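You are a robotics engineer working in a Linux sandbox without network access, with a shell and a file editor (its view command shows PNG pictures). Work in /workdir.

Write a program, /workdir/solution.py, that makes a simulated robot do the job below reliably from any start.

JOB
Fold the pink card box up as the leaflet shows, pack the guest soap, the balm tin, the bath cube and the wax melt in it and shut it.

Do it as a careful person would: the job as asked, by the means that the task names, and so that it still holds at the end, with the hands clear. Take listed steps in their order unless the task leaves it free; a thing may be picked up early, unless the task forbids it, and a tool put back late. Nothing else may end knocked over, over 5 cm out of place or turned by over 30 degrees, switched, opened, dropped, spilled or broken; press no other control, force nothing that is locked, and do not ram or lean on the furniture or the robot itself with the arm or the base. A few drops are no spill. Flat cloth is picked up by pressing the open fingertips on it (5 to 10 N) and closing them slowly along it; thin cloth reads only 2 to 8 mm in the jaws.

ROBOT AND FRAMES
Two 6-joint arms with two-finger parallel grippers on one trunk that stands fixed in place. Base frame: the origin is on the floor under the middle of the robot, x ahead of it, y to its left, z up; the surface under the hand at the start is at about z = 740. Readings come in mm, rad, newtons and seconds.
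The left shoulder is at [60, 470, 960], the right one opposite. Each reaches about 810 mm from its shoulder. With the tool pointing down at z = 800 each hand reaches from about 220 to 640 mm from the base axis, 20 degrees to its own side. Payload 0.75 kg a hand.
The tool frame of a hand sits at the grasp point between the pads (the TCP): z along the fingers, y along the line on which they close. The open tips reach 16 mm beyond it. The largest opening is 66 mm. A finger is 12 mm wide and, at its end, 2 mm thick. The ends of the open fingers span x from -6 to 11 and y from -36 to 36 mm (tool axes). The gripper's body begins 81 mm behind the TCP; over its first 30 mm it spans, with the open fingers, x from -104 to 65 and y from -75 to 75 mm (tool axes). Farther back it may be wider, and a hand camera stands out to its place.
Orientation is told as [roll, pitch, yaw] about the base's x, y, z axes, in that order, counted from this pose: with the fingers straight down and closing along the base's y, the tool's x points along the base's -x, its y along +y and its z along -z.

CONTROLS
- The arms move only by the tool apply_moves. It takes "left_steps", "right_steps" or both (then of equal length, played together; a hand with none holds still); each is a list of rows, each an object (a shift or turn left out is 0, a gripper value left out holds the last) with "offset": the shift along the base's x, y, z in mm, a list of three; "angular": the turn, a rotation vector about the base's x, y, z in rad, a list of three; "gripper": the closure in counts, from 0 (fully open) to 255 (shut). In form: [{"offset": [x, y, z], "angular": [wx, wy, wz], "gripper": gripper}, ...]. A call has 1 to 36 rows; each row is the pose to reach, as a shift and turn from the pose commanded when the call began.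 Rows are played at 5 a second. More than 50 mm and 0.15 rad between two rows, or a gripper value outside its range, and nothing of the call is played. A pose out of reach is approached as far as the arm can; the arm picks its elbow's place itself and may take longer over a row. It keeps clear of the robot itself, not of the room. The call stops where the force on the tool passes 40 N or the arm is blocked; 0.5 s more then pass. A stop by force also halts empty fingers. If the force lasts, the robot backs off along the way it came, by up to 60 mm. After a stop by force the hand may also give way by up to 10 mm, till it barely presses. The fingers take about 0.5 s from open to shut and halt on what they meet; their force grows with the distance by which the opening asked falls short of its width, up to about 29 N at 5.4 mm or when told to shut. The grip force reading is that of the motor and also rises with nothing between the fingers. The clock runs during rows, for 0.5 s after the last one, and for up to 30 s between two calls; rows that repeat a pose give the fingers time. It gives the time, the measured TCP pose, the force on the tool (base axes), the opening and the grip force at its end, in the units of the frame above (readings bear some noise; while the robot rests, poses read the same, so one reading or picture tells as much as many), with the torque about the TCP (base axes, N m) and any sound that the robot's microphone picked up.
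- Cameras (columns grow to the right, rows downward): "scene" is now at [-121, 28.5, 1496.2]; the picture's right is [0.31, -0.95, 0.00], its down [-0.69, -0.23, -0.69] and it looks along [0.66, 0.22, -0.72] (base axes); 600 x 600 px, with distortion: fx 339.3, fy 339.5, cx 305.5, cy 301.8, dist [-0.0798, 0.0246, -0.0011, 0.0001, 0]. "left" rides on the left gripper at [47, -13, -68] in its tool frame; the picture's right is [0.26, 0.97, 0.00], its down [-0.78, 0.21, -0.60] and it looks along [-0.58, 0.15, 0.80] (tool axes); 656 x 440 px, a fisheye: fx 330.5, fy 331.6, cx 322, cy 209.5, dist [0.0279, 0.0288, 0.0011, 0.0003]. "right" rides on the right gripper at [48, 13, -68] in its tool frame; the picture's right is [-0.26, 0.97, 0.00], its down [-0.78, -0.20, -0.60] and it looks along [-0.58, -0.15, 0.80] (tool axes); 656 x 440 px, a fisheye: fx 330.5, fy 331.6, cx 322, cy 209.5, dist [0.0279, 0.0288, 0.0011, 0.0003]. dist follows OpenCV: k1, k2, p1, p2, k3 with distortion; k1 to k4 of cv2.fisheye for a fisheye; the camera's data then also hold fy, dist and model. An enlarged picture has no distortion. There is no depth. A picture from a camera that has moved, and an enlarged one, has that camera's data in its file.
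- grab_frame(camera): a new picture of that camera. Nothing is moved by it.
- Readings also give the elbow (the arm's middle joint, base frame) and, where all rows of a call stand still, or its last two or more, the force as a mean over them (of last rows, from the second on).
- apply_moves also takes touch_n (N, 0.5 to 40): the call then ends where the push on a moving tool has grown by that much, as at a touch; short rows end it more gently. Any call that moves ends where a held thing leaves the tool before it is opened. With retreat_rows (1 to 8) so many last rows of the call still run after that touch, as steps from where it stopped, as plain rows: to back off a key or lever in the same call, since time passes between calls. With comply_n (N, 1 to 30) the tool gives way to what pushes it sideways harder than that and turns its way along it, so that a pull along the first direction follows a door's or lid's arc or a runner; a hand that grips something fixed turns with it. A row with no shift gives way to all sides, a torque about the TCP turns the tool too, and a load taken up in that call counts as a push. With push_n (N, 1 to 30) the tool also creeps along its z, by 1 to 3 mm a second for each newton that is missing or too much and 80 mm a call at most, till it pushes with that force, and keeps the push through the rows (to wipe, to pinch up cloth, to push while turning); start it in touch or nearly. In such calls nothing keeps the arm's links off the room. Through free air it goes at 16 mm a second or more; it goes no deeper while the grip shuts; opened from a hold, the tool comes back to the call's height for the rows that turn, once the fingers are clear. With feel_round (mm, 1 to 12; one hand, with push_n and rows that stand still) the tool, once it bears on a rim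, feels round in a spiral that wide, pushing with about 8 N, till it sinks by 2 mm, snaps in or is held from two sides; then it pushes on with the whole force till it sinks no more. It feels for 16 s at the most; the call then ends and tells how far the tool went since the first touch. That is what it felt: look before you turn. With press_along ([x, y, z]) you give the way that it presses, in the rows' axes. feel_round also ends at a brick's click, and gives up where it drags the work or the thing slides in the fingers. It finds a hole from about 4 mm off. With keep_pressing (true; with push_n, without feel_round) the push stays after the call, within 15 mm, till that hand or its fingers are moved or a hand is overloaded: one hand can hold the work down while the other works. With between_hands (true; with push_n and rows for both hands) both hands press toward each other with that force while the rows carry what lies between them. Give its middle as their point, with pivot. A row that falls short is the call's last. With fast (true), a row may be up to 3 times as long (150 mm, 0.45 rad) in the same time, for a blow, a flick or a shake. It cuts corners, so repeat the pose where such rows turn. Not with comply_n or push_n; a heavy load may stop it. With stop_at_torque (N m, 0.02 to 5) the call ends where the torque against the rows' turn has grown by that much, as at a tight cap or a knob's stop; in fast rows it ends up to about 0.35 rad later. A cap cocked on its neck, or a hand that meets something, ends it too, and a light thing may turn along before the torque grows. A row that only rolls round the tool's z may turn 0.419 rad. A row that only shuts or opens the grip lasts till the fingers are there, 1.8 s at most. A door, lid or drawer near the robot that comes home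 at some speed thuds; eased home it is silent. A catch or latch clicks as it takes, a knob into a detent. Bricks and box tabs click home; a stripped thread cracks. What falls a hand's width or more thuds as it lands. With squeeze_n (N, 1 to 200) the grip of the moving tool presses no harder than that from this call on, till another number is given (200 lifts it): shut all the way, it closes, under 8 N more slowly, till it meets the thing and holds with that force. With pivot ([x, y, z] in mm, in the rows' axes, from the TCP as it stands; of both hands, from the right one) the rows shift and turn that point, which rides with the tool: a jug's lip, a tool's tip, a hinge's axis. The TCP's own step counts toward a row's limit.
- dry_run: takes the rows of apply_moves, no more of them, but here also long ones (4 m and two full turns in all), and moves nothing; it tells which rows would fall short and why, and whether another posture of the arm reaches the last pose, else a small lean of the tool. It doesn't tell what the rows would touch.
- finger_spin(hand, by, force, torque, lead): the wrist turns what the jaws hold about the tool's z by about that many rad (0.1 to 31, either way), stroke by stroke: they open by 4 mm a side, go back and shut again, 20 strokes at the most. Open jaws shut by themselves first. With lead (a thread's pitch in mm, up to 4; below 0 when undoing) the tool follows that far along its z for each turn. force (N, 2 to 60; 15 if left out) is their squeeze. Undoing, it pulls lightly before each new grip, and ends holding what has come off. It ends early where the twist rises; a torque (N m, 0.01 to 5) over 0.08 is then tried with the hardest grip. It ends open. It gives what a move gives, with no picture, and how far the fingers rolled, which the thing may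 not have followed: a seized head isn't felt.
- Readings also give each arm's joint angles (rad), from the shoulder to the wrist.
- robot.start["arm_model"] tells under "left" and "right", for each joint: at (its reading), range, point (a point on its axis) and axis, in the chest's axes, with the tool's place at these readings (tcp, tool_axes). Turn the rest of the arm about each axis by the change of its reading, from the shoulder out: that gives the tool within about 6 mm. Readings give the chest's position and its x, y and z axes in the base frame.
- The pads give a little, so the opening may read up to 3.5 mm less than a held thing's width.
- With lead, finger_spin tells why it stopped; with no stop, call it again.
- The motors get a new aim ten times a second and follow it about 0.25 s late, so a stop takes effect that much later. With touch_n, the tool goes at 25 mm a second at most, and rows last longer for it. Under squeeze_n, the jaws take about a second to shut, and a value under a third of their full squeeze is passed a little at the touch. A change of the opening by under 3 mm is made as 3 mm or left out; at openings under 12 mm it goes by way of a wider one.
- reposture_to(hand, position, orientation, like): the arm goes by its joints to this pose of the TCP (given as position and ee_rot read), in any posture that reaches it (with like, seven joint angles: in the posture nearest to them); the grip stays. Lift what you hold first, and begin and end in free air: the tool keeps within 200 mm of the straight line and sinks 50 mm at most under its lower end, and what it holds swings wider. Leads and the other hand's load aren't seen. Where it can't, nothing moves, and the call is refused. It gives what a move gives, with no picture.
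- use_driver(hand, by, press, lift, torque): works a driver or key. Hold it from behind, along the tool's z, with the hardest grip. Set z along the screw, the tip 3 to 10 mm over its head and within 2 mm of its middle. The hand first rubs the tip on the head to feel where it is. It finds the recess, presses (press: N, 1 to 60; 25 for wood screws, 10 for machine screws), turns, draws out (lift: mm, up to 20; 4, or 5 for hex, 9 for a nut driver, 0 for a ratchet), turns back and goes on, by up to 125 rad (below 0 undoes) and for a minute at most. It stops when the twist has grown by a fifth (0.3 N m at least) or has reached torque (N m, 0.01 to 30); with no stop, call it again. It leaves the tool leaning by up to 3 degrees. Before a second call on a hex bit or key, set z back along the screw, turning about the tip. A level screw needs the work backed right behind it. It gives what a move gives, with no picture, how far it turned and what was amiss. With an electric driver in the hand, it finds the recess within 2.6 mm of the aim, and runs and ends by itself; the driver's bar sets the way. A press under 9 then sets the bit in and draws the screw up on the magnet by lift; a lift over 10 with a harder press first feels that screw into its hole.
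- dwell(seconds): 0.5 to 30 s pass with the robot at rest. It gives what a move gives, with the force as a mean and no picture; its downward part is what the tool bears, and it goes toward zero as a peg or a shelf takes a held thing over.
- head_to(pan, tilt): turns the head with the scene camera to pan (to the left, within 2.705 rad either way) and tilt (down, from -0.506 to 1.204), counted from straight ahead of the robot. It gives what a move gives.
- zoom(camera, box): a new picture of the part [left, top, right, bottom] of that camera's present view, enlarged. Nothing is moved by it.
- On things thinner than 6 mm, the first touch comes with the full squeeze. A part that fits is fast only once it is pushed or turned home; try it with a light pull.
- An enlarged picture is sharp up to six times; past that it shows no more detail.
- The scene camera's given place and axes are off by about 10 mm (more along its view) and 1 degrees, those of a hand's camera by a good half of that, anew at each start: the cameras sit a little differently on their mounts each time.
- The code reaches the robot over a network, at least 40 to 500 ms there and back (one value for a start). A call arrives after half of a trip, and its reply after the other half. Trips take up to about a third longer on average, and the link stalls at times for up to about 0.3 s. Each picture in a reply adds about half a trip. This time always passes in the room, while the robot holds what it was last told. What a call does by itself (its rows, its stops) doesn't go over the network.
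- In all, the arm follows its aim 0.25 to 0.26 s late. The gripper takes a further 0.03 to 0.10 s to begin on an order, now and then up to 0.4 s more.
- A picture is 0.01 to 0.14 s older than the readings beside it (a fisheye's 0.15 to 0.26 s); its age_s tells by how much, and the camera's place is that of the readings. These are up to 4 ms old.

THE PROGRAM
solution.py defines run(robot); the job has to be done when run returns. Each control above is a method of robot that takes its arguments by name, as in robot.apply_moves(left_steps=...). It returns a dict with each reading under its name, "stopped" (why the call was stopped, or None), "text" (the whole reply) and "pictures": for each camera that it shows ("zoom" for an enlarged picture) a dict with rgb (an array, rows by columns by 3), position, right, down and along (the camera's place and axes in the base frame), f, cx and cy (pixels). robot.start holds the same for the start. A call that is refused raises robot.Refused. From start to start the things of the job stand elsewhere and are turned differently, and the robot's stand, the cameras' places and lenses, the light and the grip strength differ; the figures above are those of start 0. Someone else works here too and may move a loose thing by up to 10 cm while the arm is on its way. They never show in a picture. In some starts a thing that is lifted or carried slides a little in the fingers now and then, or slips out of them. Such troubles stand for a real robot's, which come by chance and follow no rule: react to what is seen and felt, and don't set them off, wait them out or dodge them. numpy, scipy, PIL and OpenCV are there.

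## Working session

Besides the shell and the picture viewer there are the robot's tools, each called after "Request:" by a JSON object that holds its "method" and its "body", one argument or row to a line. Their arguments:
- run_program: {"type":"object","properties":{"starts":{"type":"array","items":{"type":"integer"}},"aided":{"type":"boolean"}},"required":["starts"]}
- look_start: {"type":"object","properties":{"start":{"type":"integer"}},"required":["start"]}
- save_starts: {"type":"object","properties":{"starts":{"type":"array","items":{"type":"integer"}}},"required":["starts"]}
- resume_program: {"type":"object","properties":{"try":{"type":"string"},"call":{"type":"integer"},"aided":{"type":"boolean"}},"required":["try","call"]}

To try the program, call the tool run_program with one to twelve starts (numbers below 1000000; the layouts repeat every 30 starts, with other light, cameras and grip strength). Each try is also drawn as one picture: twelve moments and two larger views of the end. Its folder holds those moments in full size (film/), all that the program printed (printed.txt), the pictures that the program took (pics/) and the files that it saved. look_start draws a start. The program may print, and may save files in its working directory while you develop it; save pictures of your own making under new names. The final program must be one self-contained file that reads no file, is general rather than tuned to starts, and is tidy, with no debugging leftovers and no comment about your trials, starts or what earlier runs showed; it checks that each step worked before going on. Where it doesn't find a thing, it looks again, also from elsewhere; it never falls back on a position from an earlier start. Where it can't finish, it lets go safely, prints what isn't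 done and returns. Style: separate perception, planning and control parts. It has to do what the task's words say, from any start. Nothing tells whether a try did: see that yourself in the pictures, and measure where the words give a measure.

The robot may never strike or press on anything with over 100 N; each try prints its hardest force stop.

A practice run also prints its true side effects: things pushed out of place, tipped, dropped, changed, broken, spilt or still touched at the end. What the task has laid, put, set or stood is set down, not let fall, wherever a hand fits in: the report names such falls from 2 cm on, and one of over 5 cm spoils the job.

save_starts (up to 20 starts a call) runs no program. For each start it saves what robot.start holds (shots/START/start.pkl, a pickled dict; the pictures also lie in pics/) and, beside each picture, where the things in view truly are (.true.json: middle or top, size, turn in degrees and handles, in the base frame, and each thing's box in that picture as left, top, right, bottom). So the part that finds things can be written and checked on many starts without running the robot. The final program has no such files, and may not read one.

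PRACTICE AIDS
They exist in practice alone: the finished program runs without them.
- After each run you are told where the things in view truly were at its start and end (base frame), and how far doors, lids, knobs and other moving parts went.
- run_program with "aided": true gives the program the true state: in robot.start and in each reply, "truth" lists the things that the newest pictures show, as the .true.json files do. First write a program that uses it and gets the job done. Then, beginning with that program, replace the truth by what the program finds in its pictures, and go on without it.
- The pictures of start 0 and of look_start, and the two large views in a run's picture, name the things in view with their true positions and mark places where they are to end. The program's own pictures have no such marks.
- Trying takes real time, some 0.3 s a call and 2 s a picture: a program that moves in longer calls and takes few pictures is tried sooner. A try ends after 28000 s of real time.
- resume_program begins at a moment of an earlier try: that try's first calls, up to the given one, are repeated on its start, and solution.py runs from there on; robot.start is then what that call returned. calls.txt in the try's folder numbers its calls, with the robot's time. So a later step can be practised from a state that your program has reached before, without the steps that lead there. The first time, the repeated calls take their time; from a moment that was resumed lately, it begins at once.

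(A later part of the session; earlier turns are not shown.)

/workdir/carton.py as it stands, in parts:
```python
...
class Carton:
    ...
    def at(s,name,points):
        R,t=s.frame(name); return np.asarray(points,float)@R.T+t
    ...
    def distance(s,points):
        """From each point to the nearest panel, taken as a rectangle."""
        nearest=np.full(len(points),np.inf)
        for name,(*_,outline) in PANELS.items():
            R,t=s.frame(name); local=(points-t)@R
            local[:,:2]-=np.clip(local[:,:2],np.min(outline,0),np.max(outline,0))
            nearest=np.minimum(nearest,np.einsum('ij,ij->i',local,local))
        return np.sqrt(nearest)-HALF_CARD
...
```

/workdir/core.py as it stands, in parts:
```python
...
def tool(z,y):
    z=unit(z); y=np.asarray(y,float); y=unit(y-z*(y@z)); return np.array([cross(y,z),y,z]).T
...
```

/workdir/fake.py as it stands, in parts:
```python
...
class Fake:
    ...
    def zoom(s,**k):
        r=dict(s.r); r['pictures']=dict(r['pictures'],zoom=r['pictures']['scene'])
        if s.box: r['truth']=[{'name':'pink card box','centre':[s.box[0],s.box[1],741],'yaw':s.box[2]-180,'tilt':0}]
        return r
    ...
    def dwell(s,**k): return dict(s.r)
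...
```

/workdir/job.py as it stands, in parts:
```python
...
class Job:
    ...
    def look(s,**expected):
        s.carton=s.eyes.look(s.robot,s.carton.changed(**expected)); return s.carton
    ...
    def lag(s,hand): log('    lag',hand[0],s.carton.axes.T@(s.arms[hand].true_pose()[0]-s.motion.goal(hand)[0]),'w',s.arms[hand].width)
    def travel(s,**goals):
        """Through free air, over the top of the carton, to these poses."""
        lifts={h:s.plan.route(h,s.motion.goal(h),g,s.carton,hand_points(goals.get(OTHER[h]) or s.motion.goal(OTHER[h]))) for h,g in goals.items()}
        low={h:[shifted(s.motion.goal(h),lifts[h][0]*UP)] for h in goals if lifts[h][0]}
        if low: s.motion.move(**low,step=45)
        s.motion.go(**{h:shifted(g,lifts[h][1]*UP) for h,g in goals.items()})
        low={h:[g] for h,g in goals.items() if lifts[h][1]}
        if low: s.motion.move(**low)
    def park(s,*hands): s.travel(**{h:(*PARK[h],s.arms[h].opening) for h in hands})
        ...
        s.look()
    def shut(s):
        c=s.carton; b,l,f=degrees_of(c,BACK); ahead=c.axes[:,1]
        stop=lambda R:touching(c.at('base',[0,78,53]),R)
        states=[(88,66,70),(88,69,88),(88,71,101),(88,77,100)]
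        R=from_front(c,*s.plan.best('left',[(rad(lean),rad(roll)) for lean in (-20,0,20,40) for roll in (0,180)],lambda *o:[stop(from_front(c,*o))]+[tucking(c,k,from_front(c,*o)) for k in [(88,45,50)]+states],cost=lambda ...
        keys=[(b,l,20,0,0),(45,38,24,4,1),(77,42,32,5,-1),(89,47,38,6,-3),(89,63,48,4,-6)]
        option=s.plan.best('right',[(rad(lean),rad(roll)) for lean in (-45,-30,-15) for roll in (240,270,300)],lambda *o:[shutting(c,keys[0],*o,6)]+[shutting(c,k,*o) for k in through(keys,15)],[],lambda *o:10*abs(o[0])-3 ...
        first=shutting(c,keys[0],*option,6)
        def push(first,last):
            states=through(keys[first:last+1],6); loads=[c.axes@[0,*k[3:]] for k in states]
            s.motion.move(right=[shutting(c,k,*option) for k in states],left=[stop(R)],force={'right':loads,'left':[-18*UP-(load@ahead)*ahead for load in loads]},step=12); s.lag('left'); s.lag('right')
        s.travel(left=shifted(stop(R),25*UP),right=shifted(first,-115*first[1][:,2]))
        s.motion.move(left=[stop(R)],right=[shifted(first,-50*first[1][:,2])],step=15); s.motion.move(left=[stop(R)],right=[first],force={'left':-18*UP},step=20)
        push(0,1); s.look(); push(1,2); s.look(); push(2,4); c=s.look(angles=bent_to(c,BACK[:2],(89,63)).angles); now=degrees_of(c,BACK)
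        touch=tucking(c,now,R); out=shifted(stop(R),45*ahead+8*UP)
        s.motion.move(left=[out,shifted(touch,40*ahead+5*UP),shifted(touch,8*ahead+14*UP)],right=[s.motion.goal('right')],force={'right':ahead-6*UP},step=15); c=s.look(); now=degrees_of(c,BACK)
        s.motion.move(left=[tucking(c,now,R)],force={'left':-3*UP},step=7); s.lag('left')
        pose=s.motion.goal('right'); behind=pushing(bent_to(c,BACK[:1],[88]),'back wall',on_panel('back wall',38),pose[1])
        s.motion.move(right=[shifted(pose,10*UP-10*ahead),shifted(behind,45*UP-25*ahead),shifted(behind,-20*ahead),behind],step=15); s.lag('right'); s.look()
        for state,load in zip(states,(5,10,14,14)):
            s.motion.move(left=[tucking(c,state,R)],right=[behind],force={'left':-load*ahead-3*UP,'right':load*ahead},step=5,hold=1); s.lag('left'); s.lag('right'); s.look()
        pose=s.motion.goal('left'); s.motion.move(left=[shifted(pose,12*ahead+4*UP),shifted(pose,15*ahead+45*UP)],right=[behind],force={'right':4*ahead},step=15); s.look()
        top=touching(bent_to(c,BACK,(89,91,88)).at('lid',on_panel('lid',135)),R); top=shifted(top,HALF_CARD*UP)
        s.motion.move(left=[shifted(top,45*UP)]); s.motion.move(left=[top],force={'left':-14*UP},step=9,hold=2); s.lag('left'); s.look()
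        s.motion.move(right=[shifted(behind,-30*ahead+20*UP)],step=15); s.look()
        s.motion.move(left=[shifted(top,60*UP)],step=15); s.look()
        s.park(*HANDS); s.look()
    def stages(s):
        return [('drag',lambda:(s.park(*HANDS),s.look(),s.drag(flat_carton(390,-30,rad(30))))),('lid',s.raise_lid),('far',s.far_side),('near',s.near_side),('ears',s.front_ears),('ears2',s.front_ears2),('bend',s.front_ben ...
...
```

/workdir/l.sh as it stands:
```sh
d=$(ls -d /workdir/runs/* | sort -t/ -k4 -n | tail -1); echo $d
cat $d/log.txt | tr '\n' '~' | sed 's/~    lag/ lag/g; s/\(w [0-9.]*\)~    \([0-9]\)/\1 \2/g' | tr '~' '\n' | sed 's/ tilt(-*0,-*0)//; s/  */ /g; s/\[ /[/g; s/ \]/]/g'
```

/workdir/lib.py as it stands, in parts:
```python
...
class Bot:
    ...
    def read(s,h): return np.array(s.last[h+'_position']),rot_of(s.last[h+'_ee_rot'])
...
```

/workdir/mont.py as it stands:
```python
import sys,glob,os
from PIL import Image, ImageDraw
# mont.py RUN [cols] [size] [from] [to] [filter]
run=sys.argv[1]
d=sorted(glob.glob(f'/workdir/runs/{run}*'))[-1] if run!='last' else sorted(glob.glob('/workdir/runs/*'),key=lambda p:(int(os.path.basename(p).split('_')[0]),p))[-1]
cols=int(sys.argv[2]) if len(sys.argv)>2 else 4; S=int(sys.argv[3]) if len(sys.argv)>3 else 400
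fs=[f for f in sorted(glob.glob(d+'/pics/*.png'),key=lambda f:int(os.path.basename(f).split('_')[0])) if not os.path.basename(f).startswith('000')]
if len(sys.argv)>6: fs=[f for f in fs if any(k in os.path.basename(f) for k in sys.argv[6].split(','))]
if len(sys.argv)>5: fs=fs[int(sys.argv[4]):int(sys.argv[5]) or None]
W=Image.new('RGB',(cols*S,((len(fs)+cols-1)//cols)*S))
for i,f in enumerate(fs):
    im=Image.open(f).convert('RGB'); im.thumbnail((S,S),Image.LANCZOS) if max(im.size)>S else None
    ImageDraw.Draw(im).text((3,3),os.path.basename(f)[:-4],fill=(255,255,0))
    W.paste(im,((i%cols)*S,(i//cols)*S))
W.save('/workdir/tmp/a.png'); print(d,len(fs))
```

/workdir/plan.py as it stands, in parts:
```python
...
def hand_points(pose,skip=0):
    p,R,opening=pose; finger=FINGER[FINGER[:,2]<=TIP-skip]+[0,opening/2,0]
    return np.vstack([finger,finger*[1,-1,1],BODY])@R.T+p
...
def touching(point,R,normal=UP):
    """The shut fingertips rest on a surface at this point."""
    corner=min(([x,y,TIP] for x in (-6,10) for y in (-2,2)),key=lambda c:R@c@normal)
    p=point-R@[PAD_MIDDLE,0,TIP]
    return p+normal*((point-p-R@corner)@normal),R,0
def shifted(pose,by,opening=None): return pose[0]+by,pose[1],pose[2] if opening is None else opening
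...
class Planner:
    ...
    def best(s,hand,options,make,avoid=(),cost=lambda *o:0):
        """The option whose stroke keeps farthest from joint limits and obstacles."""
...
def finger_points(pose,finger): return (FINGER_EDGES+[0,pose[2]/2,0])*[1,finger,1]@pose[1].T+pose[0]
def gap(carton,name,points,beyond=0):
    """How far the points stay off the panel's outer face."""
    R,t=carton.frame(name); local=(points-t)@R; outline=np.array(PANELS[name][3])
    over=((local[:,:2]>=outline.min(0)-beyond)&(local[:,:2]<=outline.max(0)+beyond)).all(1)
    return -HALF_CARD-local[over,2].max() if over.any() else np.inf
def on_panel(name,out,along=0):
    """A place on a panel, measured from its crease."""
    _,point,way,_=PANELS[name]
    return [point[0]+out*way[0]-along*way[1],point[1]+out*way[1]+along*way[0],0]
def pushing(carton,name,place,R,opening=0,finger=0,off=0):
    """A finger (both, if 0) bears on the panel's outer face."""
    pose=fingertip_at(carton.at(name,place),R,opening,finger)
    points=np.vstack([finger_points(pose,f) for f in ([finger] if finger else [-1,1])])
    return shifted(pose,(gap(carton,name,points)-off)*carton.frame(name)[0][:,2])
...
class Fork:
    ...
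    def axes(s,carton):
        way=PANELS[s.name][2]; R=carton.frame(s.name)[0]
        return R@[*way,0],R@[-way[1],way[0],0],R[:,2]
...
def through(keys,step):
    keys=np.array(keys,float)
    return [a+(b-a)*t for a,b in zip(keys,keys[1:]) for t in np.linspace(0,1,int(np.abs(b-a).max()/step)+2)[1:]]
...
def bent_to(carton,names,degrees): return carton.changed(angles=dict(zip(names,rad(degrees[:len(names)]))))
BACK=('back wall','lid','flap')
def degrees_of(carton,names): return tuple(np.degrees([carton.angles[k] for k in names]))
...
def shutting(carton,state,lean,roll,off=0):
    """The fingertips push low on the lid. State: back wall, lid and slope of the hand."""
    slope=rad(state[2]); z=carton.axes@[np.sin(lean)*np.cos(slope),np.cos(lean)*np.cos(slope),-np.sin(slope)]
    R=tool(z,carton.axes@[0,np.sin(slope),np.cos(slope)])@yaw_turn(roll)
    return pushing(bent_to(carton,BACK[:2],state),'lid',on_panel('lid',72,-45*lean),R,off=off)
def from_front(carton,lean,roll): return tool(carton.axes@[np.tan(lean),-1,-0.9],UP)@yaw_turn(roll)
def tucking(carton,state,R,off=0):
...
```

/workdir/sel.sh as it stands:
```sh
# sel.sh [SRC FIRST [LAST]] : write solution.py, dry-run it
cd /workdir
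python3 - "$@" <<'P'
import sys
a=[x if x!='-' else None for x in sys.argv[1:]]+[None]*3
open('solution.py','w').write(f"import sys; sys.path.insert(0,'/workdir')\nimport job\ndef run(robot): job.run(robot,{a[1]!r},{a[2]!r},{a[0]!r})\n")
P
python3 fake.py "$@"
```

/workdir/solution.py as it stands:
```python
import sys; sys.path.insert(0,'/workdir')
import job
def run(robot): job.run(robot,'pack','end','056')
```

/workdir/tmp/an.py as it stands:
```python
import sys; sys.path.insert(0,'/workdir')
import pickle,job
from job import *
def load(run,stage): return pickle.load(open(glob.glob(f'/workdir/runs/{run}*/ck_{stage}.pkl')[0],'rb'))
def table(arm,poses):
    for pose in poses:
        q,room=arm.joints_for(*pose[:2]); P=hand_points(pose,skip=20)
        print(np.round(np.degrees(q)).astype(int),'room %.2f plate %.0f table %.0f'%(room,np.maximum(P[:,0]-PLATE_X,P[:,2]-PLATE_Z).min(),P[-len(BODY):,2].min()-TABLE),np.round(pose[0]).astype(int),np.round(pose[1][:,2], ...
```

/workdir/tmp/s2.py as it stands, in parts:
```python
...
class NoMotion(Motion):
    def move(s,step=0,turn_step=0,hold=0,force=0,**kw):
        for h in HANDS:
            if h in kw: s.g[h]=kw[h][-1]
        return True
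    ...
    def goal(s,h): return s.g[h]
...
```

View /workdir/tmp/a.png

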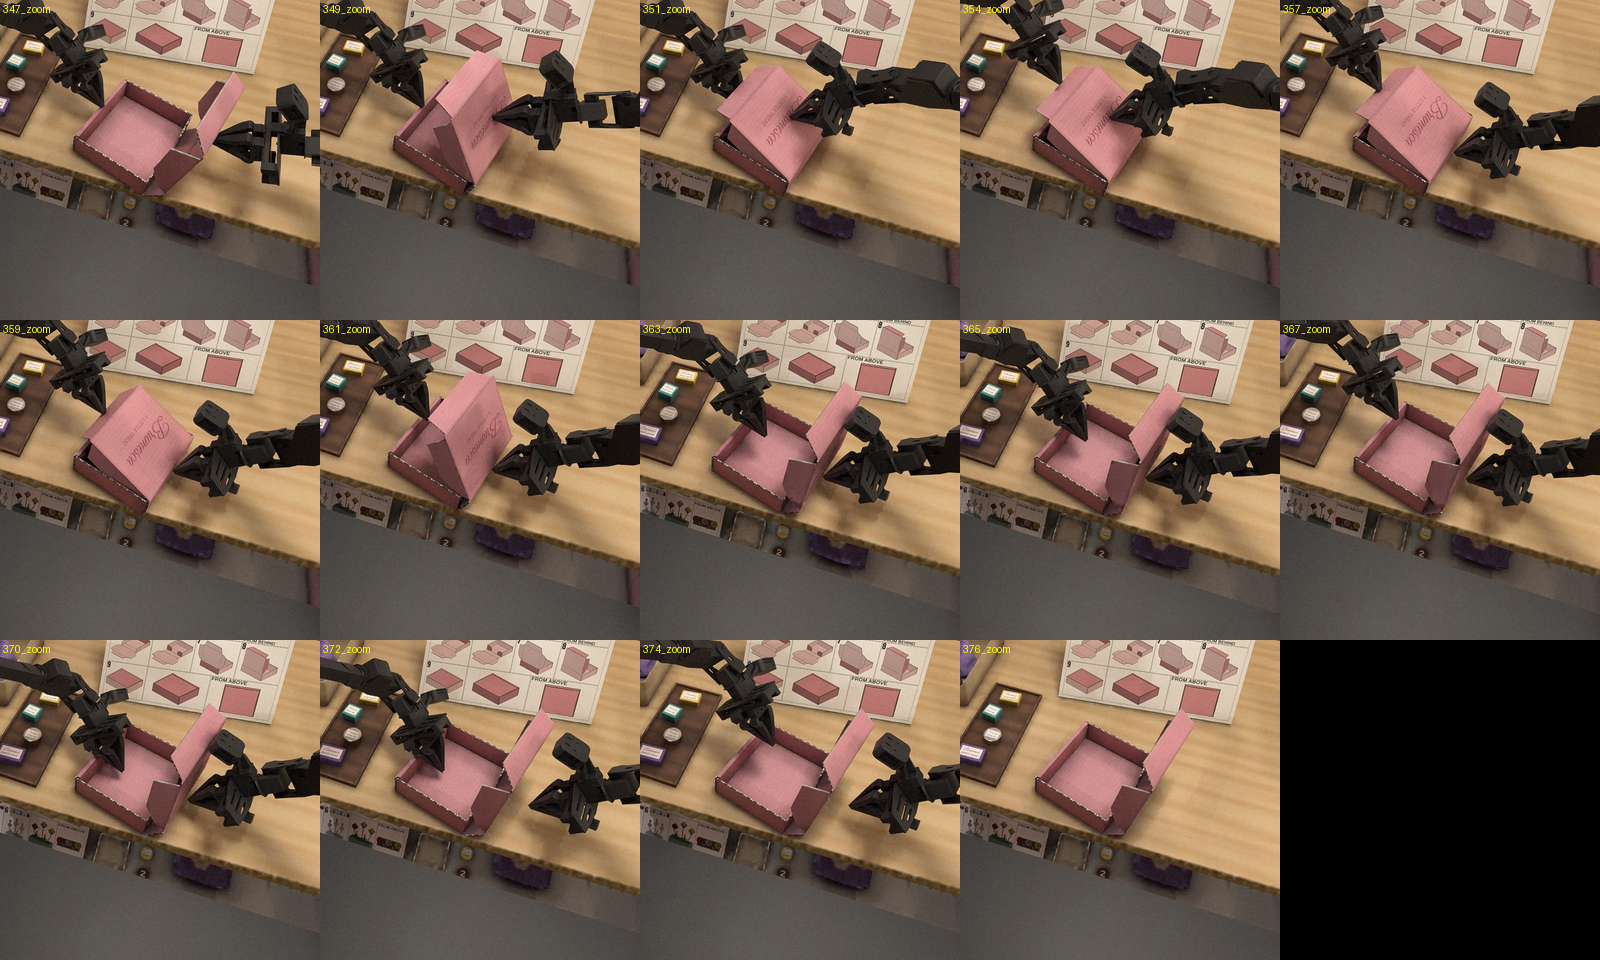

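```bash
cd /workdir; python3 - <<'E'
from PIL import Image
import glob
fs=sorted(glob.glob('runs/059_start0/pics/*zoom.png'))[6:10]
print(fs, Image.open(fs[0]).size)
W=Image.new('RGB',(1600,400))
for i,f in enumerate(fs):
    m=Image.open(f); w=m.size[0]; W.paste(m.crop((int(w*.15),int(w*.15),int(w*.5),int(w*.5))).resize((400,400),Image.LANCZOS),(400*i,0))
W.save('tmp/a.png')
E
sed -n '303,312p' runs/059_start0/calls.txt
```

```text
['runs/059_start0/pics/354_zoom.png', 'runs/059_start0/pics/357_zoom.png', 'runs/059_start0/pics/359_zoom.png', 'runs/059_start0/pics/361_zoom.png'] (600, 600)
303 565.4 s zoom
304 567.0 s apply_moves
305 570.3 s apply_moves
306 570.5 s zoom
307 572.2 s apply_moves
308 572.4 s zoom
309 574.2 s apply_moves
310 574.4 s zoom
311 575.8 s apply_moves
312 576.0 s zoom
```

View /workdir/tmp/a.png

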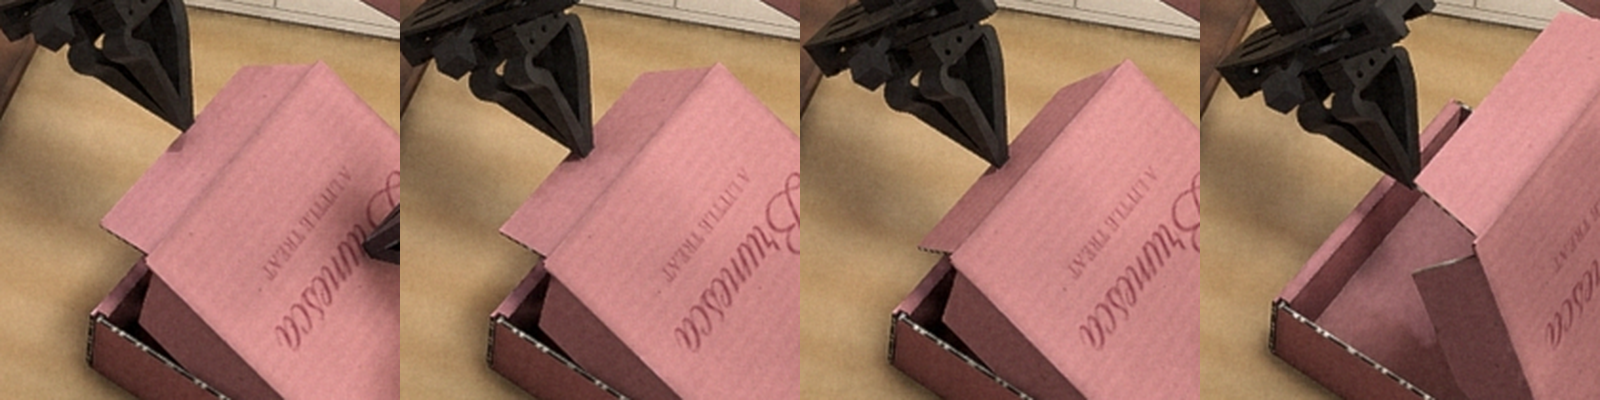

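```bash
cd /workdir; python3 - <<'E'
s=open('plan.py').read()
a=s.index('def from_front'); b=s.index('TREATS=')
s=s[:a]+'''def from_front(carton,slope,lean,flip):
    """Tool axes that point back and down, closing in the plane of the lid's swing."""
    down,level=np.sin(rad(slope)),np.cos(rad(slope))
    return tool(carton.axes@[np.tan(lean),-level,-down],flip*carton.axes@[0,-down,level])
def tucking(carton,state,lean,flip):
    """One finger folds the flap while the other keeps the lid down. State: back wall, lid, flap."""
    bent=bent_to(carton,BACK,state)
    poses=[pushing(bent,'flap',on_panel('flap',27),from_front(carton,slope,lean,flip),38,-flip) for slope in range(90,40,-2)]
    return min(poses,key=lambda pose:abs(gap(bent,'lid',finger_points(pose,flip),20)))
'''+s[b:]
open('plan.py','w').write(s)
s=open('job.py').read()
a=s.index('    def shut'); b=s.index('    def stages')
s=s[:a]+'''    def shut(s):
        c=s.carton; b,l,f=degrees_of(c,BACK); ahead=c.axes[:,1]
        stop=lambda *o:touching(c.at('base',[0,78,53]),from_front(c,42,*o))
        states=[(88,65,70),(88,66,88),(88,68,106),(88,74,106),(88,80,104)]
        way=s.plan.best('left',[(rad(lean),flip) for lean in (-15,0,15) for flip in (1,-1)],lambda *o:[stop(*o)]+[tucking(c,k,*o) for k in [(88,55,50),states[-1]]],cost=lambda lean,flip:10*abs(lean))
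        keys=[(b,l,20,0,0),(45,38,22,4,1),(77,42,26,5,-1),(89,47,30,6,-3),(89,63,35,4,-5)]
        option=s.plan.best('right',[(rad(lean),rad(roll)) for lean in (-45,-30,-15) for roll in (240,270,300)],lambda *o:[shutting(c,keys[0],*o,6)]+[shutting(c,k,*o) for k in through(keys,15)],[],lambda *o:10*abs(o[0])-3*min(12,c.distance(hand_points(shutting(c,keys[0],*o,6),30)).min()))
        first=shutting(c,keys[0],*option,6); stop=stop(*way)
        s.travel(left=shifted(stop,25*UP),right=shifted(first,-115*first[1][:,2]))
        s.motion.move(left=[stop],right=[shifted(first,-50*first[1][:,2])],step=15); s.motion.move(left=[stop],right=[first],force={'left':-18*UP},step=20)
        track=through(keys,8); loads=[c.axes@[0,*k[3:]] for k in track]
        s.motion.move(right=[shutting(c,k,*option) for k in track],left=[stop],force={'right':loads,'left':[-18*UP-(load@ahead)*ahead for load in loads]},step=15); s.lag('left'); s.lag('right')
        c=s.look(angles=bent_to(c,BACK[:2],(89,63)).angles); now=degrees_of(c,BACK)
        touch=tucking(c,now,*way); out=shifted(stop,50*ahead+8*UP)
        s.motion.move(left=[out,shifted(out,15*ahead+75*UP),shifted(touch,25*UP)],right=[s.motion.goal('right')],force={'right':ahead-5*UP},step=25)
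        s.motion.move(left=[touch],force={'left':-3*UP},step=9); s.lag('left'); s.look()
        pose=s.motion.goal('right'); behind=pushing(bent_to(c,BACK[:1],[88]),'back wall',on_panel('back wall',38),pose[1])
        s.motion.move(right=[shifted(pose,10*UP-10*ahead),shifted(behind,45*UP-25*ahead),shifted(behind,-15*ahead),behind],step=20); s.lag('right'); s.look()
        for state,load in zip(states,(4,10,15,15,15)):
            s.motion.move(left=[tucking(c,state,*way)],right=[behind],force={'left':-load*ahead-5*UP,'right':load*ahead},step=6,hold=1); s.lag('left'); s.lag('right'); s.look()
        lid=lambda angle,slope:pushing(bent_to(c,BACK[:2],(88,angle)),'lid',on_panel('lid',120),from_front(c,slope,*way),38,way[1])
        s.motion.move(left=[lid(81,75),lid(84,92)],right=[behind],force={'left':-5*UP,'right':4*ahead},step=8); s.lag('left'); s.look()
        s.motion.move(left=[lid(93,100)],right=[behind],force={'left':-12*UP,'right':4*ahead},step=6,hold=2); s.lag('left'); s.look()
        s.motion.move(right=[shifted(behind,-30*ahead+20*UP)],step=15); s.look()
        s.motion.move(left=[shifted(lid(93,100),60*UP)],step=15); s.look()
        s.park(*HANDS); s.robot.dwell(seconds=5); s.look()
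'''+s[b:]
open('job.py','w').write(s)
E
sh sel.sh 056 shut end 2>&1 | cut -c1-200; sh sel.sh 056 pack end >/dev/null 2>&1
cat > tmp/d1.py <<'E'
import sys; sys.path.insert(0,'/workdir/tmp')
from an import *
s=load('056','shut'); c=s.carton
for k in [(89,63,50),(88,65,70),(88,66,88),(88,68,106),(88,74,106),(88,80,104)]:
    p=tucking(c,k,0,-1); print(k,np.round(np.degrees(np.arcsin(-p[1][2,2]))),np.round(c.axes.T@(p[0]-c.centre)),round(gap(bent_to(c,BACK,k),'lid',finger_points(p,-1),20),1))
E
python3 tmp/d1.py
```

```text
== shut at call 323
  plan left [0.0, -1.0] margin 30
  plan right [-0.26, 4.71] margin 30
== end at call 356
fake done
(89, 63, 50) 84.0 [  2.  61. 132.] 0.1
(88, 65, 70) 74.0 [  2.  60. 124.] -0.4
(88, 66, 88) 68.0 [  2.  57. 117.] -0.1
(88, 68, 106) 68.0 [  2.  50. 109.] -0.4
(88, 74, 106) 62.0 [ 2. 55. 94.] -0.4
(88, 80, 104) 54.0 [ 2. 61. 80.] 0.3
```

Request:
{"method": "resume_program", "body": {
  "try": "056_start0",
  "call": 287,
  "aided": true
}}

```text
start 0: the program ran to its end; ended at 595 s after 36 calls; force stops 0; side effects: none; picture: runs/060_start0/film.png
truly, at the start (base frame, mm): pink card box middle [493.0, -20.0, 741.0], turned -171.0 degrees; guest soap middle [393.0, 302.0, 757.0], turned -89.0 degrees; pink card box inside top [493.0, -22.0, 743.0], turned -171.0 degrees; balm tin middle [460.0, 276.0, 755.0], turned -93.0 degrees; bath cube middle [528.0, 303.0, 758.0], turned -100.0 degrees; wax melt middle [594.0, 279.0, 755.0], turned -87.0 degrees; pink card box right side middle [372.0, -40.0, 741.0], turned to 0.0 degrees (shut 90.0, open 0.0); pink card box right front ear middle [355.0, 67.0, 741.0], turned to -0.0 degrees (shut 90.0, open 0.0); pink card box right back ear middle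 [390.0, -145.0, 741.0], turned to 0.0 degrees (shut 90.0, open 0.0); pink card box front wall middle [476.0, 86.0, 741.0], turned to -0.0 degrees (shut 90.0, open 0.0); pink card box back wall middle [510.0, -126.0, 741.0], turned to -0.0 degrees (shut 90.0, open 0.0); pink card box wall top middle [471.0, 114.0, 741.0], turned to -0.0 degrees (shut 90.0, open 0.0); treat tray middle [492.0, 281.0, 745.0], turned -93.0 degrees; pink card box inner wall middle [467.0, 142.0, 741.0], turned to -0.0 degrees (shut 90.0, open 0.0); pink card box right lid wing middle [417.0, -248.0, 741.0], turned to 0.0 degrees (shut 90.0, open 0.0); pink card box lid middle [527.0, -227.0, 741.0], turned to 0.0 degrees (shut 90.0, open 0.0)
truly, at the end (base frame, mm): pink card box middle [410.0, 4.0, 741.0], turned 161.0 degrees; guest soap middle [393.0, 302.0, 757.0], turned -89.0 degrees; balm tin middle [460.0, 276.0, 755.0], turned -93.0 degrees; bath cube middle [528.0, 303.0, 758.0], turned -100.0 degrees; wax melt middle [594.0, 279.0, 755.0], turned -87.0 degrees; treat tray middle [492.0, 281.0, 745.0], turned -93.0 degrees; pink card box wall top middle [435.0, 78.0, 793.0], turned to 83.4 degrees (shut 90.0, open 0.0); pink card box front wall middle [436.0, 82.0, 767.0], turned to 89.5 degrees (shut 90.0, open 0.0); pink card box inner wall middle [434.0, 75.0, 768.0], turned to 95.7 degrees (shut 90.0, open 0.0); pink card box lid flap middle [433.0, 71.0, 765.0], turned to 85.3 degrees (shut 90.0, open 0.0); pink card box right side middle [318.0, 36.0, 767.0], turned to 89.7 degrees (shut 90.0, open 0.0); pink card box right lid wing middle [321.0, 30.0, 769.0], turned to 88.0 degrees (shut 90.0, open 0.0); pink card box left front ear middle [499.0, 56.0, 767.0],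 turned to 89.6 degrees (shut 90.0, open 0.0); pink card box lid middle [408.0, -2.0, 789.0], turned to 94.5 degrees (shut 90.0, open 0.0); blue jeans middle [681.0, -565.0, 780.0], its own corners (two of the hem, then the upper outer ends) [[550.0, -588.0, 785.0], [656.0, -664.0, 769.0], [760.0, -664.0, 746.0], [707.0, -566.0, 750.0]], the middle of its top edge [765.0, -579.0, 745.0], 22% lying open; orders basket middle [685.0, -565.0, 782.0], turned 0.0 degrees
truly, parts that move: pink card box right side turns from 90 (shut) to 0 (open) degrees: 0 at the start, 0 to 89.7 on the way, 89.7 at the end; pink card box right front ear turns from 90 (shut) to 0 (open) degrees: -0 at the start, -0 to -0 on the way, -0 at the end; pink card box right back ear turns from 90 (shut) to 0 (open) degrees: 0 at the start, 0 to 90 on the way, 89.5 at the end; pink card box front wall turns from 90 (shut) to 0 (open) degrees: -0 at the start, -0 to 90.5 on the way, 89.5 at the end; pink card box back wall turns from 90 (shut) to 0 (open) degrees: -0 at the start, -0 to 90.5 on the way, 87.9 at the end; pink card box wall top turns from 90 (shut) to 0 (open) degrees: -0 at the start, -0 to 83.4 on the way, 83.4 at the end; pink card box inner wall turns from 90 (shut) to 0 (open) degrees: -0 at the start, -0 to 98.3 on the way, 95.7 at the end; pink card box right lid wing turns from 90 (shut) to 0 (open) degrees: 0 at the start, 0 to 88 on the way, 88 at the end
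```

```bash
cd /workdir; sh l.sh; python3 mont.py last 5 320 3 30
```

```text
/workdir/runs/060_start0
== pack at call 287
 289 (410,-5,0) th-20.1 lid=15
 292 (407,-2,0) th-19.9 lid=14
== shut at call 292
 plan left [0.0, -1.0] margin 30
 plan right [-0.26, 4.71] margin 30 lag l [-1. -2.7 -0.6] w 0.0 lag r [0. 0.5 -1.2] w 0.0 297 (408,-2,0) th-19.9 fw=90 wt=83 iw=96 bw=90 lid=62 ffe=91 fbe=90 lag l [-1.1 -0.6 -2.] w 38.0 300 (408,-1,0) th-19.8 tilt(0,0) fw=90 lid=64 nw=87 lag r [-1. -0.2 -0.3] w 0.0 302 (408,-1,0) th-19.8 tilt(0,0) ffe=90 nbe=90 lag l [-0.7 2. -8.1] w 38.0 lag r [0.3 1.5 0.] w 0.0 304 (406,-4,0) th-20.1 tilt(0,0) lid=68 flap=63 lag l [0. -0.8 -5.4] w 38.4 lag r [0.2 3.4 1.9] w 0.0 306 (407,-3,0) th-20.4 tilt(0,0) flap=94 lag l [0.7 -2. 0.1] w 38.4 lag r [1.5 5.4 3.6] w 0.0 308 (409,-2,0) th-20.3 tilt(0,0) flap=120 lag l [-2.6 -9.4 0.7] w 38.4 lag r [2.2 6.9 5.] w 0.0 310 (407,1,0) th-19.0 tilt(0,0) lid=69 flap=129 lag l [-4. -10.4 0.3] w 38.4 lag r [2.4 7.5 5.4] w 0.0 312 (407,1,0) th-19.0 tilt(0,0) lid=75 lag l [0.8 -1.3 2.5] w 44.0 314 (413,4,0) th-19.2 tilt(0,0) bw=87 lid=83 flap=101 lag l [-2.5 2.1 -2.9] w 37.2 316 (410,5,0) th-18.9 tilt(0,0) bw=88 lid=94 flap=86 nw=88
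 318 (410,4,0) th-18.9 
 320 (410,4,0) th-18.8 
 323 (410,4,0) th-19.0 ns=90
== end at call 323
/workdir/runs/060_start0 13
```

View /workdir/tmp/a.png

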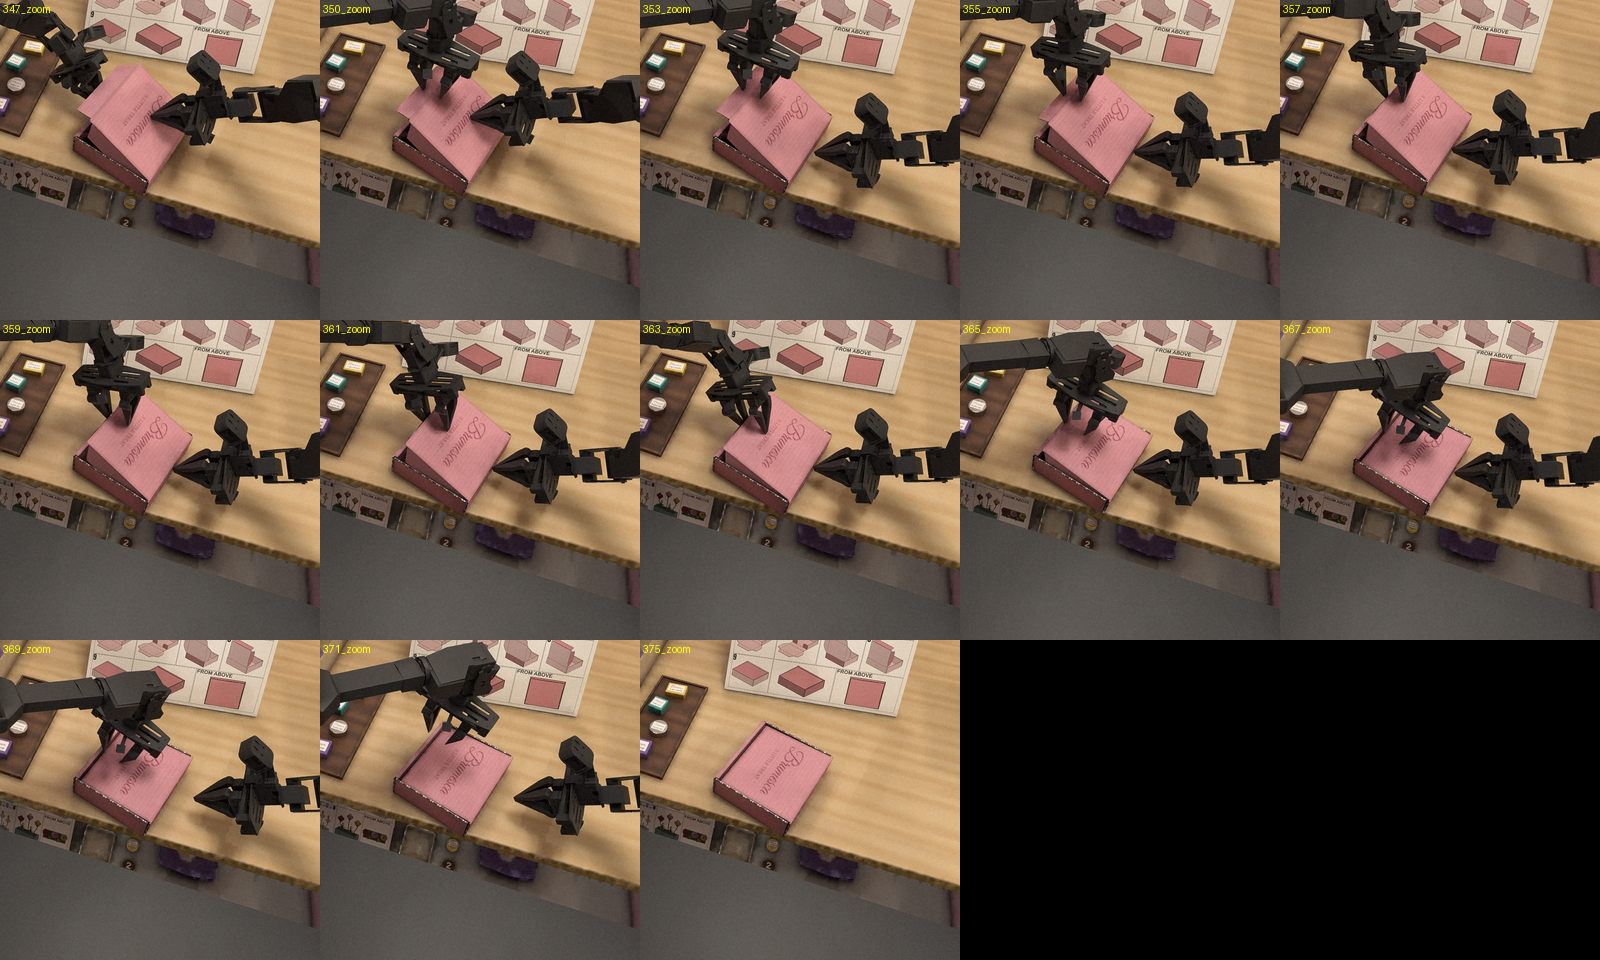

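```bash
cd /workdir
mkdir -p old; cp job.py plan.py core.py carton.py dev.py old/; cat calib.py calib3.py; ls runs/060_start0/pics | tail -8; cat runs/060_start0/pics/375_zoom.json; ls runs/008_start0; python3 - <<'E'
import pickle
d=pickle.load(open('/workdir/runs/008_start0/data.pkl','rb')); print(type(d),len(d))
s=pickle.load(open('/workdir/shots/0/start.pkl','rb')); print(s.keys()); print({k:(v if k!='rgb' else v.shape) for k,v in s['pictures']['left'].items()})
E
```

```text
import pickle,sys,numpy as np,cv2
from scipy.optimize import least_squares
from scipy.ndimage import map_coordinates, gaussian_filter1d
from lib import *; from cam import *
np.set_printoptions(suppress=True,linewidth=170,precision=2)
half=[(0,188.3),(35,188.3),(37,191.2),(69,191.2),(71,188.3),(92,188.3),(94,132.5),(97.5,132.5),(97.5,82),None,(99.5,80),(99.5,138),(136.5,138),(146,118.5),(146,78.2),(147.7,78.2),(147.7,-78.2),(146,-78.2),(146,-116),(136,-136),(99.5,-136),(99.5,-80),None,(96.5,-82),(96.5,-132.6),(92,-132.6),None,(93,-139),(102,-141.5),(112,-149),(123,-163),(135.5,-186),(135.5,-262),(92,-278),(92,-285.7),(87,-285.7),(76.5,-327.6),(0,-327.6),None,(35,73),(35,77.3),(72,77.3),(72,73),(35,73)]
half[-5:]=[(35,73),(72,73),(72,77.3),(35,77.3),(35,73)]
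def samples(step=4):
    P=[];N=[];I=[]
    for i,(a,b) in enumerate(zip(half[:-1],half[1:])):
        if a is None or b is None: continue
        a=np.array(a,float);b=np.array(b,float);L=np.linalg.norm(b-a)
        if L<4.2: continue
        t=(b-a)/L;n=np.array([-t[1],t[0]])
        k=max(1,int((L-3)/step))
        for s in (np.linspace(2,L-2,k) if k>1 else [L/2]):
            for sg in(1,-1): P.append([*((a+t*s)*[sg,1]),0]);N.append([*(n*[sg,1]),0]);I.append(i)
    return np.array(P),np.array(N),np.array(I)
P0,N0,I0=samples()
def prep(pic):
    im=pic['rgb'].astype(np.float32)
    pic['L']=cv2.GaussianBlur(im[...,0]+im[...,2]-2*im[...,1],(0,0),0.8)
    dark=(cv2.GaussianBlur(im.max(2),(0,0),1)<70).astype(np.uint8)
    dark=cv2.morphologyEx(dark,cv2.MORPH_OPEN,np.ones((9,9),np.uint8))
    pic['bad']=cv2.dilate(dark,np.ones((9,9),np.uint8))
def measure(pic,P,N,R,t,rng):
    uv=project(pic,P,R,t); T=np.cross(N,[0,0,1.]); tt=project(pic,P+T*.5,R,t)-uv; tt/=np.linalg.norm(tt,axis=1)[:,None]
    n=np.c_[-tt[:,1],tt[:,0]]; n*=np.sign(((project(pic,P+N*.5,R,t)-uv)*n).sum(1))[:,None]
    s=np.arange(-rng-2,rng+2.01,.5); H,W=pic['L'].shape
    pts=uv[:,None]+n[:,None]*s[None,:,None]
    prof=sum(map_coordinates(pic['L'],[pts[...,1]+k*tt[:,1:],pts[...,0]+k*tt[:,:1]],order=1,mode='nearest') for k in(-1.5,0,1.5))/3
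    g=-gaussian_filter1d(prof,1.5,axis=1,order=1)*2
    g[:,:4]=g[:,-4:]=-1
    w=g*np.exp(-.5*(s/rng)**2); k=np.clip(w.argmax(1),5,len(s)-6); r=np.arange(len(P))
    a,b,c=g[r,k-1],g[r,k],g[r,k+1]; d=s[k]+.5*np.clip(.5*(a-c)/(a-2*b+c-1e-6),-1,1)
    e=uv+n*d[:,None]; ok=(e[:,0]>3)&(e[:,0]<W-4)&(e[:,1]>3)&(e[:,1]<H-4)&(b>5)&(((P-t)@R)[:,2]>10)
    ei=np.clip(e,0,[W-1,H-1]).astype(int); ok&=pic['bad'][ei[:,1],ei[:,0]]==0
    return e,n,ok
def fit(pic,P,N,R,t,ranges=(40,25,14,8,4,3,3)):
    for rng in ranges:
        e,n,ok=measure(pic,P,N,R,t,rng)
        def f(x): return np.r_[((project(pic,P[ok],rv(x[:3]/100)@R,t+x[3:])-e[ok])*n[ok]).sum(1),x*0.02*rng]
        s=least_squares(f,np.zeros(6),loss='cauchy',f_scale=max(.4,rng/6),max_nfev=15); R=rv(s.x[:3]/100)@R; t=t+s.x[3:]
    r=np.full(len(P),np.nan); r[ok]=s.fun[:-6]
    return R,t,r,e,n,s.jac.T@s.jac
if __name__=='__main__':
  for run in sys.argv[1:]:
    start,data=pickle.load(open(f'runs/{run}/data.pkl','rb'))
    tr=[t for t in start['truth'] if t['name']=='pink card box'][0]
    C=np.array(tr['centre'][:2]+[742.8]); Q=Rz(np.radians(tr['yaw']+180)); P=P0@Q.T+C; N=N0@Q.T
    out=[]
    for h,r in data:
        pic=r['pictures'][h]; prep(pic); Rc=np.array([pic['right'],pic['down'],pic['along']]).T
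        R,t,res,e,n,Hs=fit(pic,P,N,Rc,pic['position'])
        good=(np.abs(res)<1).sum(); tot=np.isfinite(res).sum()
        if len(out)%5==0: print(h,good,tot,np.degrees(logm(R@Rc.T)),t-pic['position'],np.sqrt(np.diag(np.linalg.inv(Hs))))
        out.append(dict(h=h,r=r,pic=pic,R=R,t=t,res=res,e=e,n=n,H=Hs,good=good,tot=tot))
    print([(o['good']*100//o['tot']).item() for o in out])
    pickle.dump((start,out,P,N),open(f'tmp/fit_{run}.pkl','wb'))
import pickle,sys,numpy as np
from scipy.optimize import least_squares
from core import *
np.set_printoptions(suppress=True,linewidth=170,precision=2)
SIG=np.array([1,1,1,2.5,2.5,3, 1,1,1,4,4,4, .4,.4,.4,3,3,3])
for run in sys.argv[1:]:
  start,out,P,N=pickle.load(open(f'tmp/fit_{run}.pkl','rb')); res={}
  for h in HANDS:
    a=Arm(h,start); O=[o for o in out if o['h']==h]
    for o in O:
        a.update(o['r']); o['q']=a.q.copy(); o['W']=np.linalg.cholesky(np.linalg.inv(np.linalg.inv(o['H'])+np.diag([.01]*3+[.1]*3))).T
    def err(x,o):
        R,t=a.camera(o['pic'],o['q'],x); return np.r_[turn_vector(R@o['R'].T)*100,t-o['t']]
    def fit(O): return least_squares(lambda x:np.concatenate([x/SIG]+[o['W']@err(x,o) for o in O]),np.zeros(18),loss='soft_l1').x
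    x=fit(O); res[h]=x; print(h,x,np.sqrt(np.mean([err(x,o)**2 for o in O],0)))
    for n in(4,6,8,12):
        y=fit(O[:n]); print('  ',n,np.sqrt(np.mean([(a.true_pose(o['q'],x)[0]-a.true_pose(o['q'],y)[0])**2 for o in O],0)),(x-y)[5])
  pickle.dump(res,open(f'tmp/cal_{run.split("start")[1]}.pkl','wb'))
367_zoom.json
367_zoom.png
369_zoom.json
369_zoom.png
371_zoom.json
371_zoom.png
375_zoom.json
375_zoom.png
{"position": [-121.0, 28.5, 1496.2], "right": [0.3149, -0.9491, 0.0], "down": [-0.6868, -0.2279, -0.6902], "along": [0.655, 0.2173, -0.7237], "f": 776.2, "cx": 73.9, "cy": 133.9, "age_s": 0.08}calls.txt
data.pkl
film
film.png
pics
printed.txt
solution.py
<class 'tuple'> 2
dict_keys(['stopped', 'text', 'time_s', 'left_position', 'left_ee_rot', 'left_contact_force', 'left_moment', 'left_width', 'left_finger_force', 'left_joint angles', 'left_elbow', 'right_position', 'right_ee_rot', 'right_contact_force', 'right_moment', 'right_width', 'right_finger_force', 'right_joint angles', 'right_elbow', 'chest position', 'chest axes', 'head pan, tilt', 'pictures', 'arm_model'])
{'position': array([ 302.6,  337. , 1127.1]), 'right': array([-0.2577,  0.9661,  0.0125]), 'down': array([0.7847, 0.2017, 0.5861]), 'along': array([ 0.5638,  0.1609, -0.8101]), 'f': 330.5, 'cx': 322.0, 'cy': 209.5, 'fy': 331.6, 'dist': array([0.0279, 0.0288, 0.0011, 0.0003]), 'model': 'fisheye', 'age_s': 0.2, 'rgb': (440, 656, 3)}
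```

```bash
cd /workdir; cat runs/008_start0/solution.py | head -40; python3 - <<'E'
from PIL import Image
import glob
ims=[Image.open(f'shots/{n}/pics/000_scene.png') for n in (8,13,14,15)]
W=Image.new('RGB',(1200,1200))
for i,m in enumerate(ims): W.paste(m,(600*(i%2),600*(i//2)))
W.save('tmp/a.png')
import json,pickle
for n in range(30):
    s=pickle.load(open(f'shots/{n}/start.pkl','rb')); T={t['name']:t for p in ('scene','left','right') for t in (lambda d:d if isinstance(d,list) else d.get('things',d))(json.load(open(f'shots/{n}/pics/000_{p}.true.json')))}
    f=lambda k:(' '.join('%4d'%v for v in T[k]['centre'][:2])+' %4d'%T[k]['yaw']) if k in T else '      -       '
    print(n,f('pink card box'),'|',f('treat tray'),'|',f('orders basket'),'|',s['head pan, tilt'],s['pictures']['scene']['f'],[k for k in T if not k.startswith('pink') and k not in('treat tray','orders basket','guest soap','balm tin','bath cube','wax melt')])
E
```

```text
import sys,pickle; sys.path.insert(0,'/workdir')
from lib import *
from cam import project
def run(robot):
    b=Bot(robot); sc=robot.start['pictures']['scene']
    t=[t for t in robot.start['truth'] if t['name']=='pink card box'][0]
    C=np.array(t['centre'][:2]+[743.]); Q=Rz(np.radians(t['yaw']+180))
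    W=lambda x,y,z=0: C+Q@[x,y,z]
    rng=np.random.default_rng(1); data=[]
    home={'left':(np.array([300,380,1030.]),R0),'right':(np.array([300,-380,1030.]),R0)}
    b.move(left=[home['left']],right=[home['right']],step=45)
    u,v=project(sc,W(0,-60)); data.append(('zoom',robot.zoom(camera='scene',box=[int(u-120),int(v-120),int(u+120),int(v+120)])))
    for h,sg in(('left',1),('right',-1)):
        ch=Chain(robot.start['arm_model'][h]); n=0
        while n<24:
            yaw=rng.uniform(-1.7,1.7); tilt=rng.uniform(0,0.8); az=rng.uniform(0,6.28)
            R=rv(tilt*np.array([np.cos(az),np.sin(az),0]))@Rz(yaw)@R0
            p=W(rng.uniform(-170,110),rng.uniform(-220,150),rng.uniform(70,170))
            look=R@[-0.3,0,0.95]
            hit=Q.T@(p+look*(743-p[2])/look[2]-C)
            if look[2]>-0.6 or abs(hit[0])>130 or not -260<hit[1]<150: continue
            if (p-R[:,2]*110-R[:,0]*110)[0]>590 or (p-R[:,2]*200)[0]>580: continue
            q=joints(b.last,h); ok=True; p0,Q0=b.cmd[h]; d=logm(R@Q0.T)
            for k in np.linspace(0.1,1,10):
                q,e=ch.ik(p0+(p-p0)*k,rv(d*k)@Q0,q); ok&=e<0.5 and q[4]>0.35
                if not ok: break
            if not ok or q[2]<0.25: continue
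            b.move(**{h:[(p,R,0)]},step=40,turn=0.14,hold=3); n+=1
            r=dict(b.last); r['pictures']=robot.grab_frame(camera=h)['pictures']; r['cmd']=b.cmd[h]; data.append((h,r))
        b.move(**{h:[home[h]]},step=45)
    pickle.dump((robot.start,data),open('data.pkl','wb'))
0  493  -20 -171 |  492  281  -93 |       -        | [0.321, 0.81] 339.3 []
1  468   -6  172 |  427  323  -93 |       -        | [0.379, 0.885] 266.8 []
2  438  -58  169 |  538  280   85 |       -        | [0.342, 0.866] 254.7 ['purple t-shirt']
3  418  -46  174 |  443  266  -84 |       -        | [0.124, 0.789] 285.6 ['purple t-shirt', 'returns basket']
4  402 -102 -177 |  430  226  -95 |       -        | [0.215, 1.11] 271.3 ['purple t-shirt', 'returns basket']
5  441  -62 -158 |  490  267  -80 |       -        | [0.157, 0.75] 314.4 []
6  420  -54  152 |       -        |       -        | [0.232, 0.733] 258.3 []
7  408  -66 -180 |  493  232  -95 |       -        | [-0.002, 0.871] 312.5 ['purple t-shirt', 'returns basket']
8  289 -251  125 |  528   35  -34 |       -        | [-0.185, 0.932] 304.0 []
9  462  -11 -174 |  485  279  -87 |       -        | [0.195, 0.73] 273.6 []
10  436  -37  176 |  497  263  -99 |       -        | [0.325, 1.005] 287.3 []
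11  440  -47  160 |  441  272  -96 |       -        | [-0.021, 0.873] 265.2 []
12  406  -98  161 |  448  214  -92 |       -        | [-0.065, 1.047] 284.9 []
13  438  -22 -161 |  493  284  -88 |       -        | [0.215, 0.972] 259.8 []
14  395  -88 -161 |  429  229  -95 |       -        | [0.007, 0.955] 298.8 []
15  459  -57 -174 |  448  255  -89 |       -        | [0.276, 0.749] 286.2 ['purple t-shirt']
16  434  -85  167 |  438  219  -89 |       -        | [0.18, 0.955] 298.1 []
17  472 -157 -177 |  439  236  -87 |       -        | [0.147, 0.808] 277.9 []
18  485   -6  169 |  485  269  -99 |       -        | [0.417, 0.705] 260.4 ['purple t-shirt', 'returns basket']
19  472  -44 -176 |  499  272  -89 |       -        | [-0.038, 0.918] 281.5 []
20  463  -26  168 |  478  257  -91 |       -        | [0.312, 1.082] 253.8 []
21  479  -20 -173 |       -        |       -        | [0.169, 0.848] 258.8 []
22  472   -4  179 |  479  261  -92 |       -        | [0.358, 0.703] 254.8 []
23  446   29 -178 |  416  321   81 |       -        | [0.356, 0.908] 330.3 []
24  457  -28 -171 |  477  258  -88 |       -        | [0.393, 1.091] 246.3 []
25  461  -90  173 |  509  228  -96 |       -        | [0.112, 0.881] 266.7 ['purple t-shirt', 'returns basket']
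26  461  -64 -177 |  485  257  -93 |       -        | [0.246, 0.805] 325.7 ['purple t-shirt', 'returns basket']
27  432  -16 -171 |  501  261  -89 |       -        | [0.3, 0.935] 341.1 []
28  463  -28 -162 |  476  267  -94 |       -        | [-0.094, 0.73] 250.7 []
29  415  -64  158 |       -        |       -        | [0.051, 1.065] 316.2 []
```

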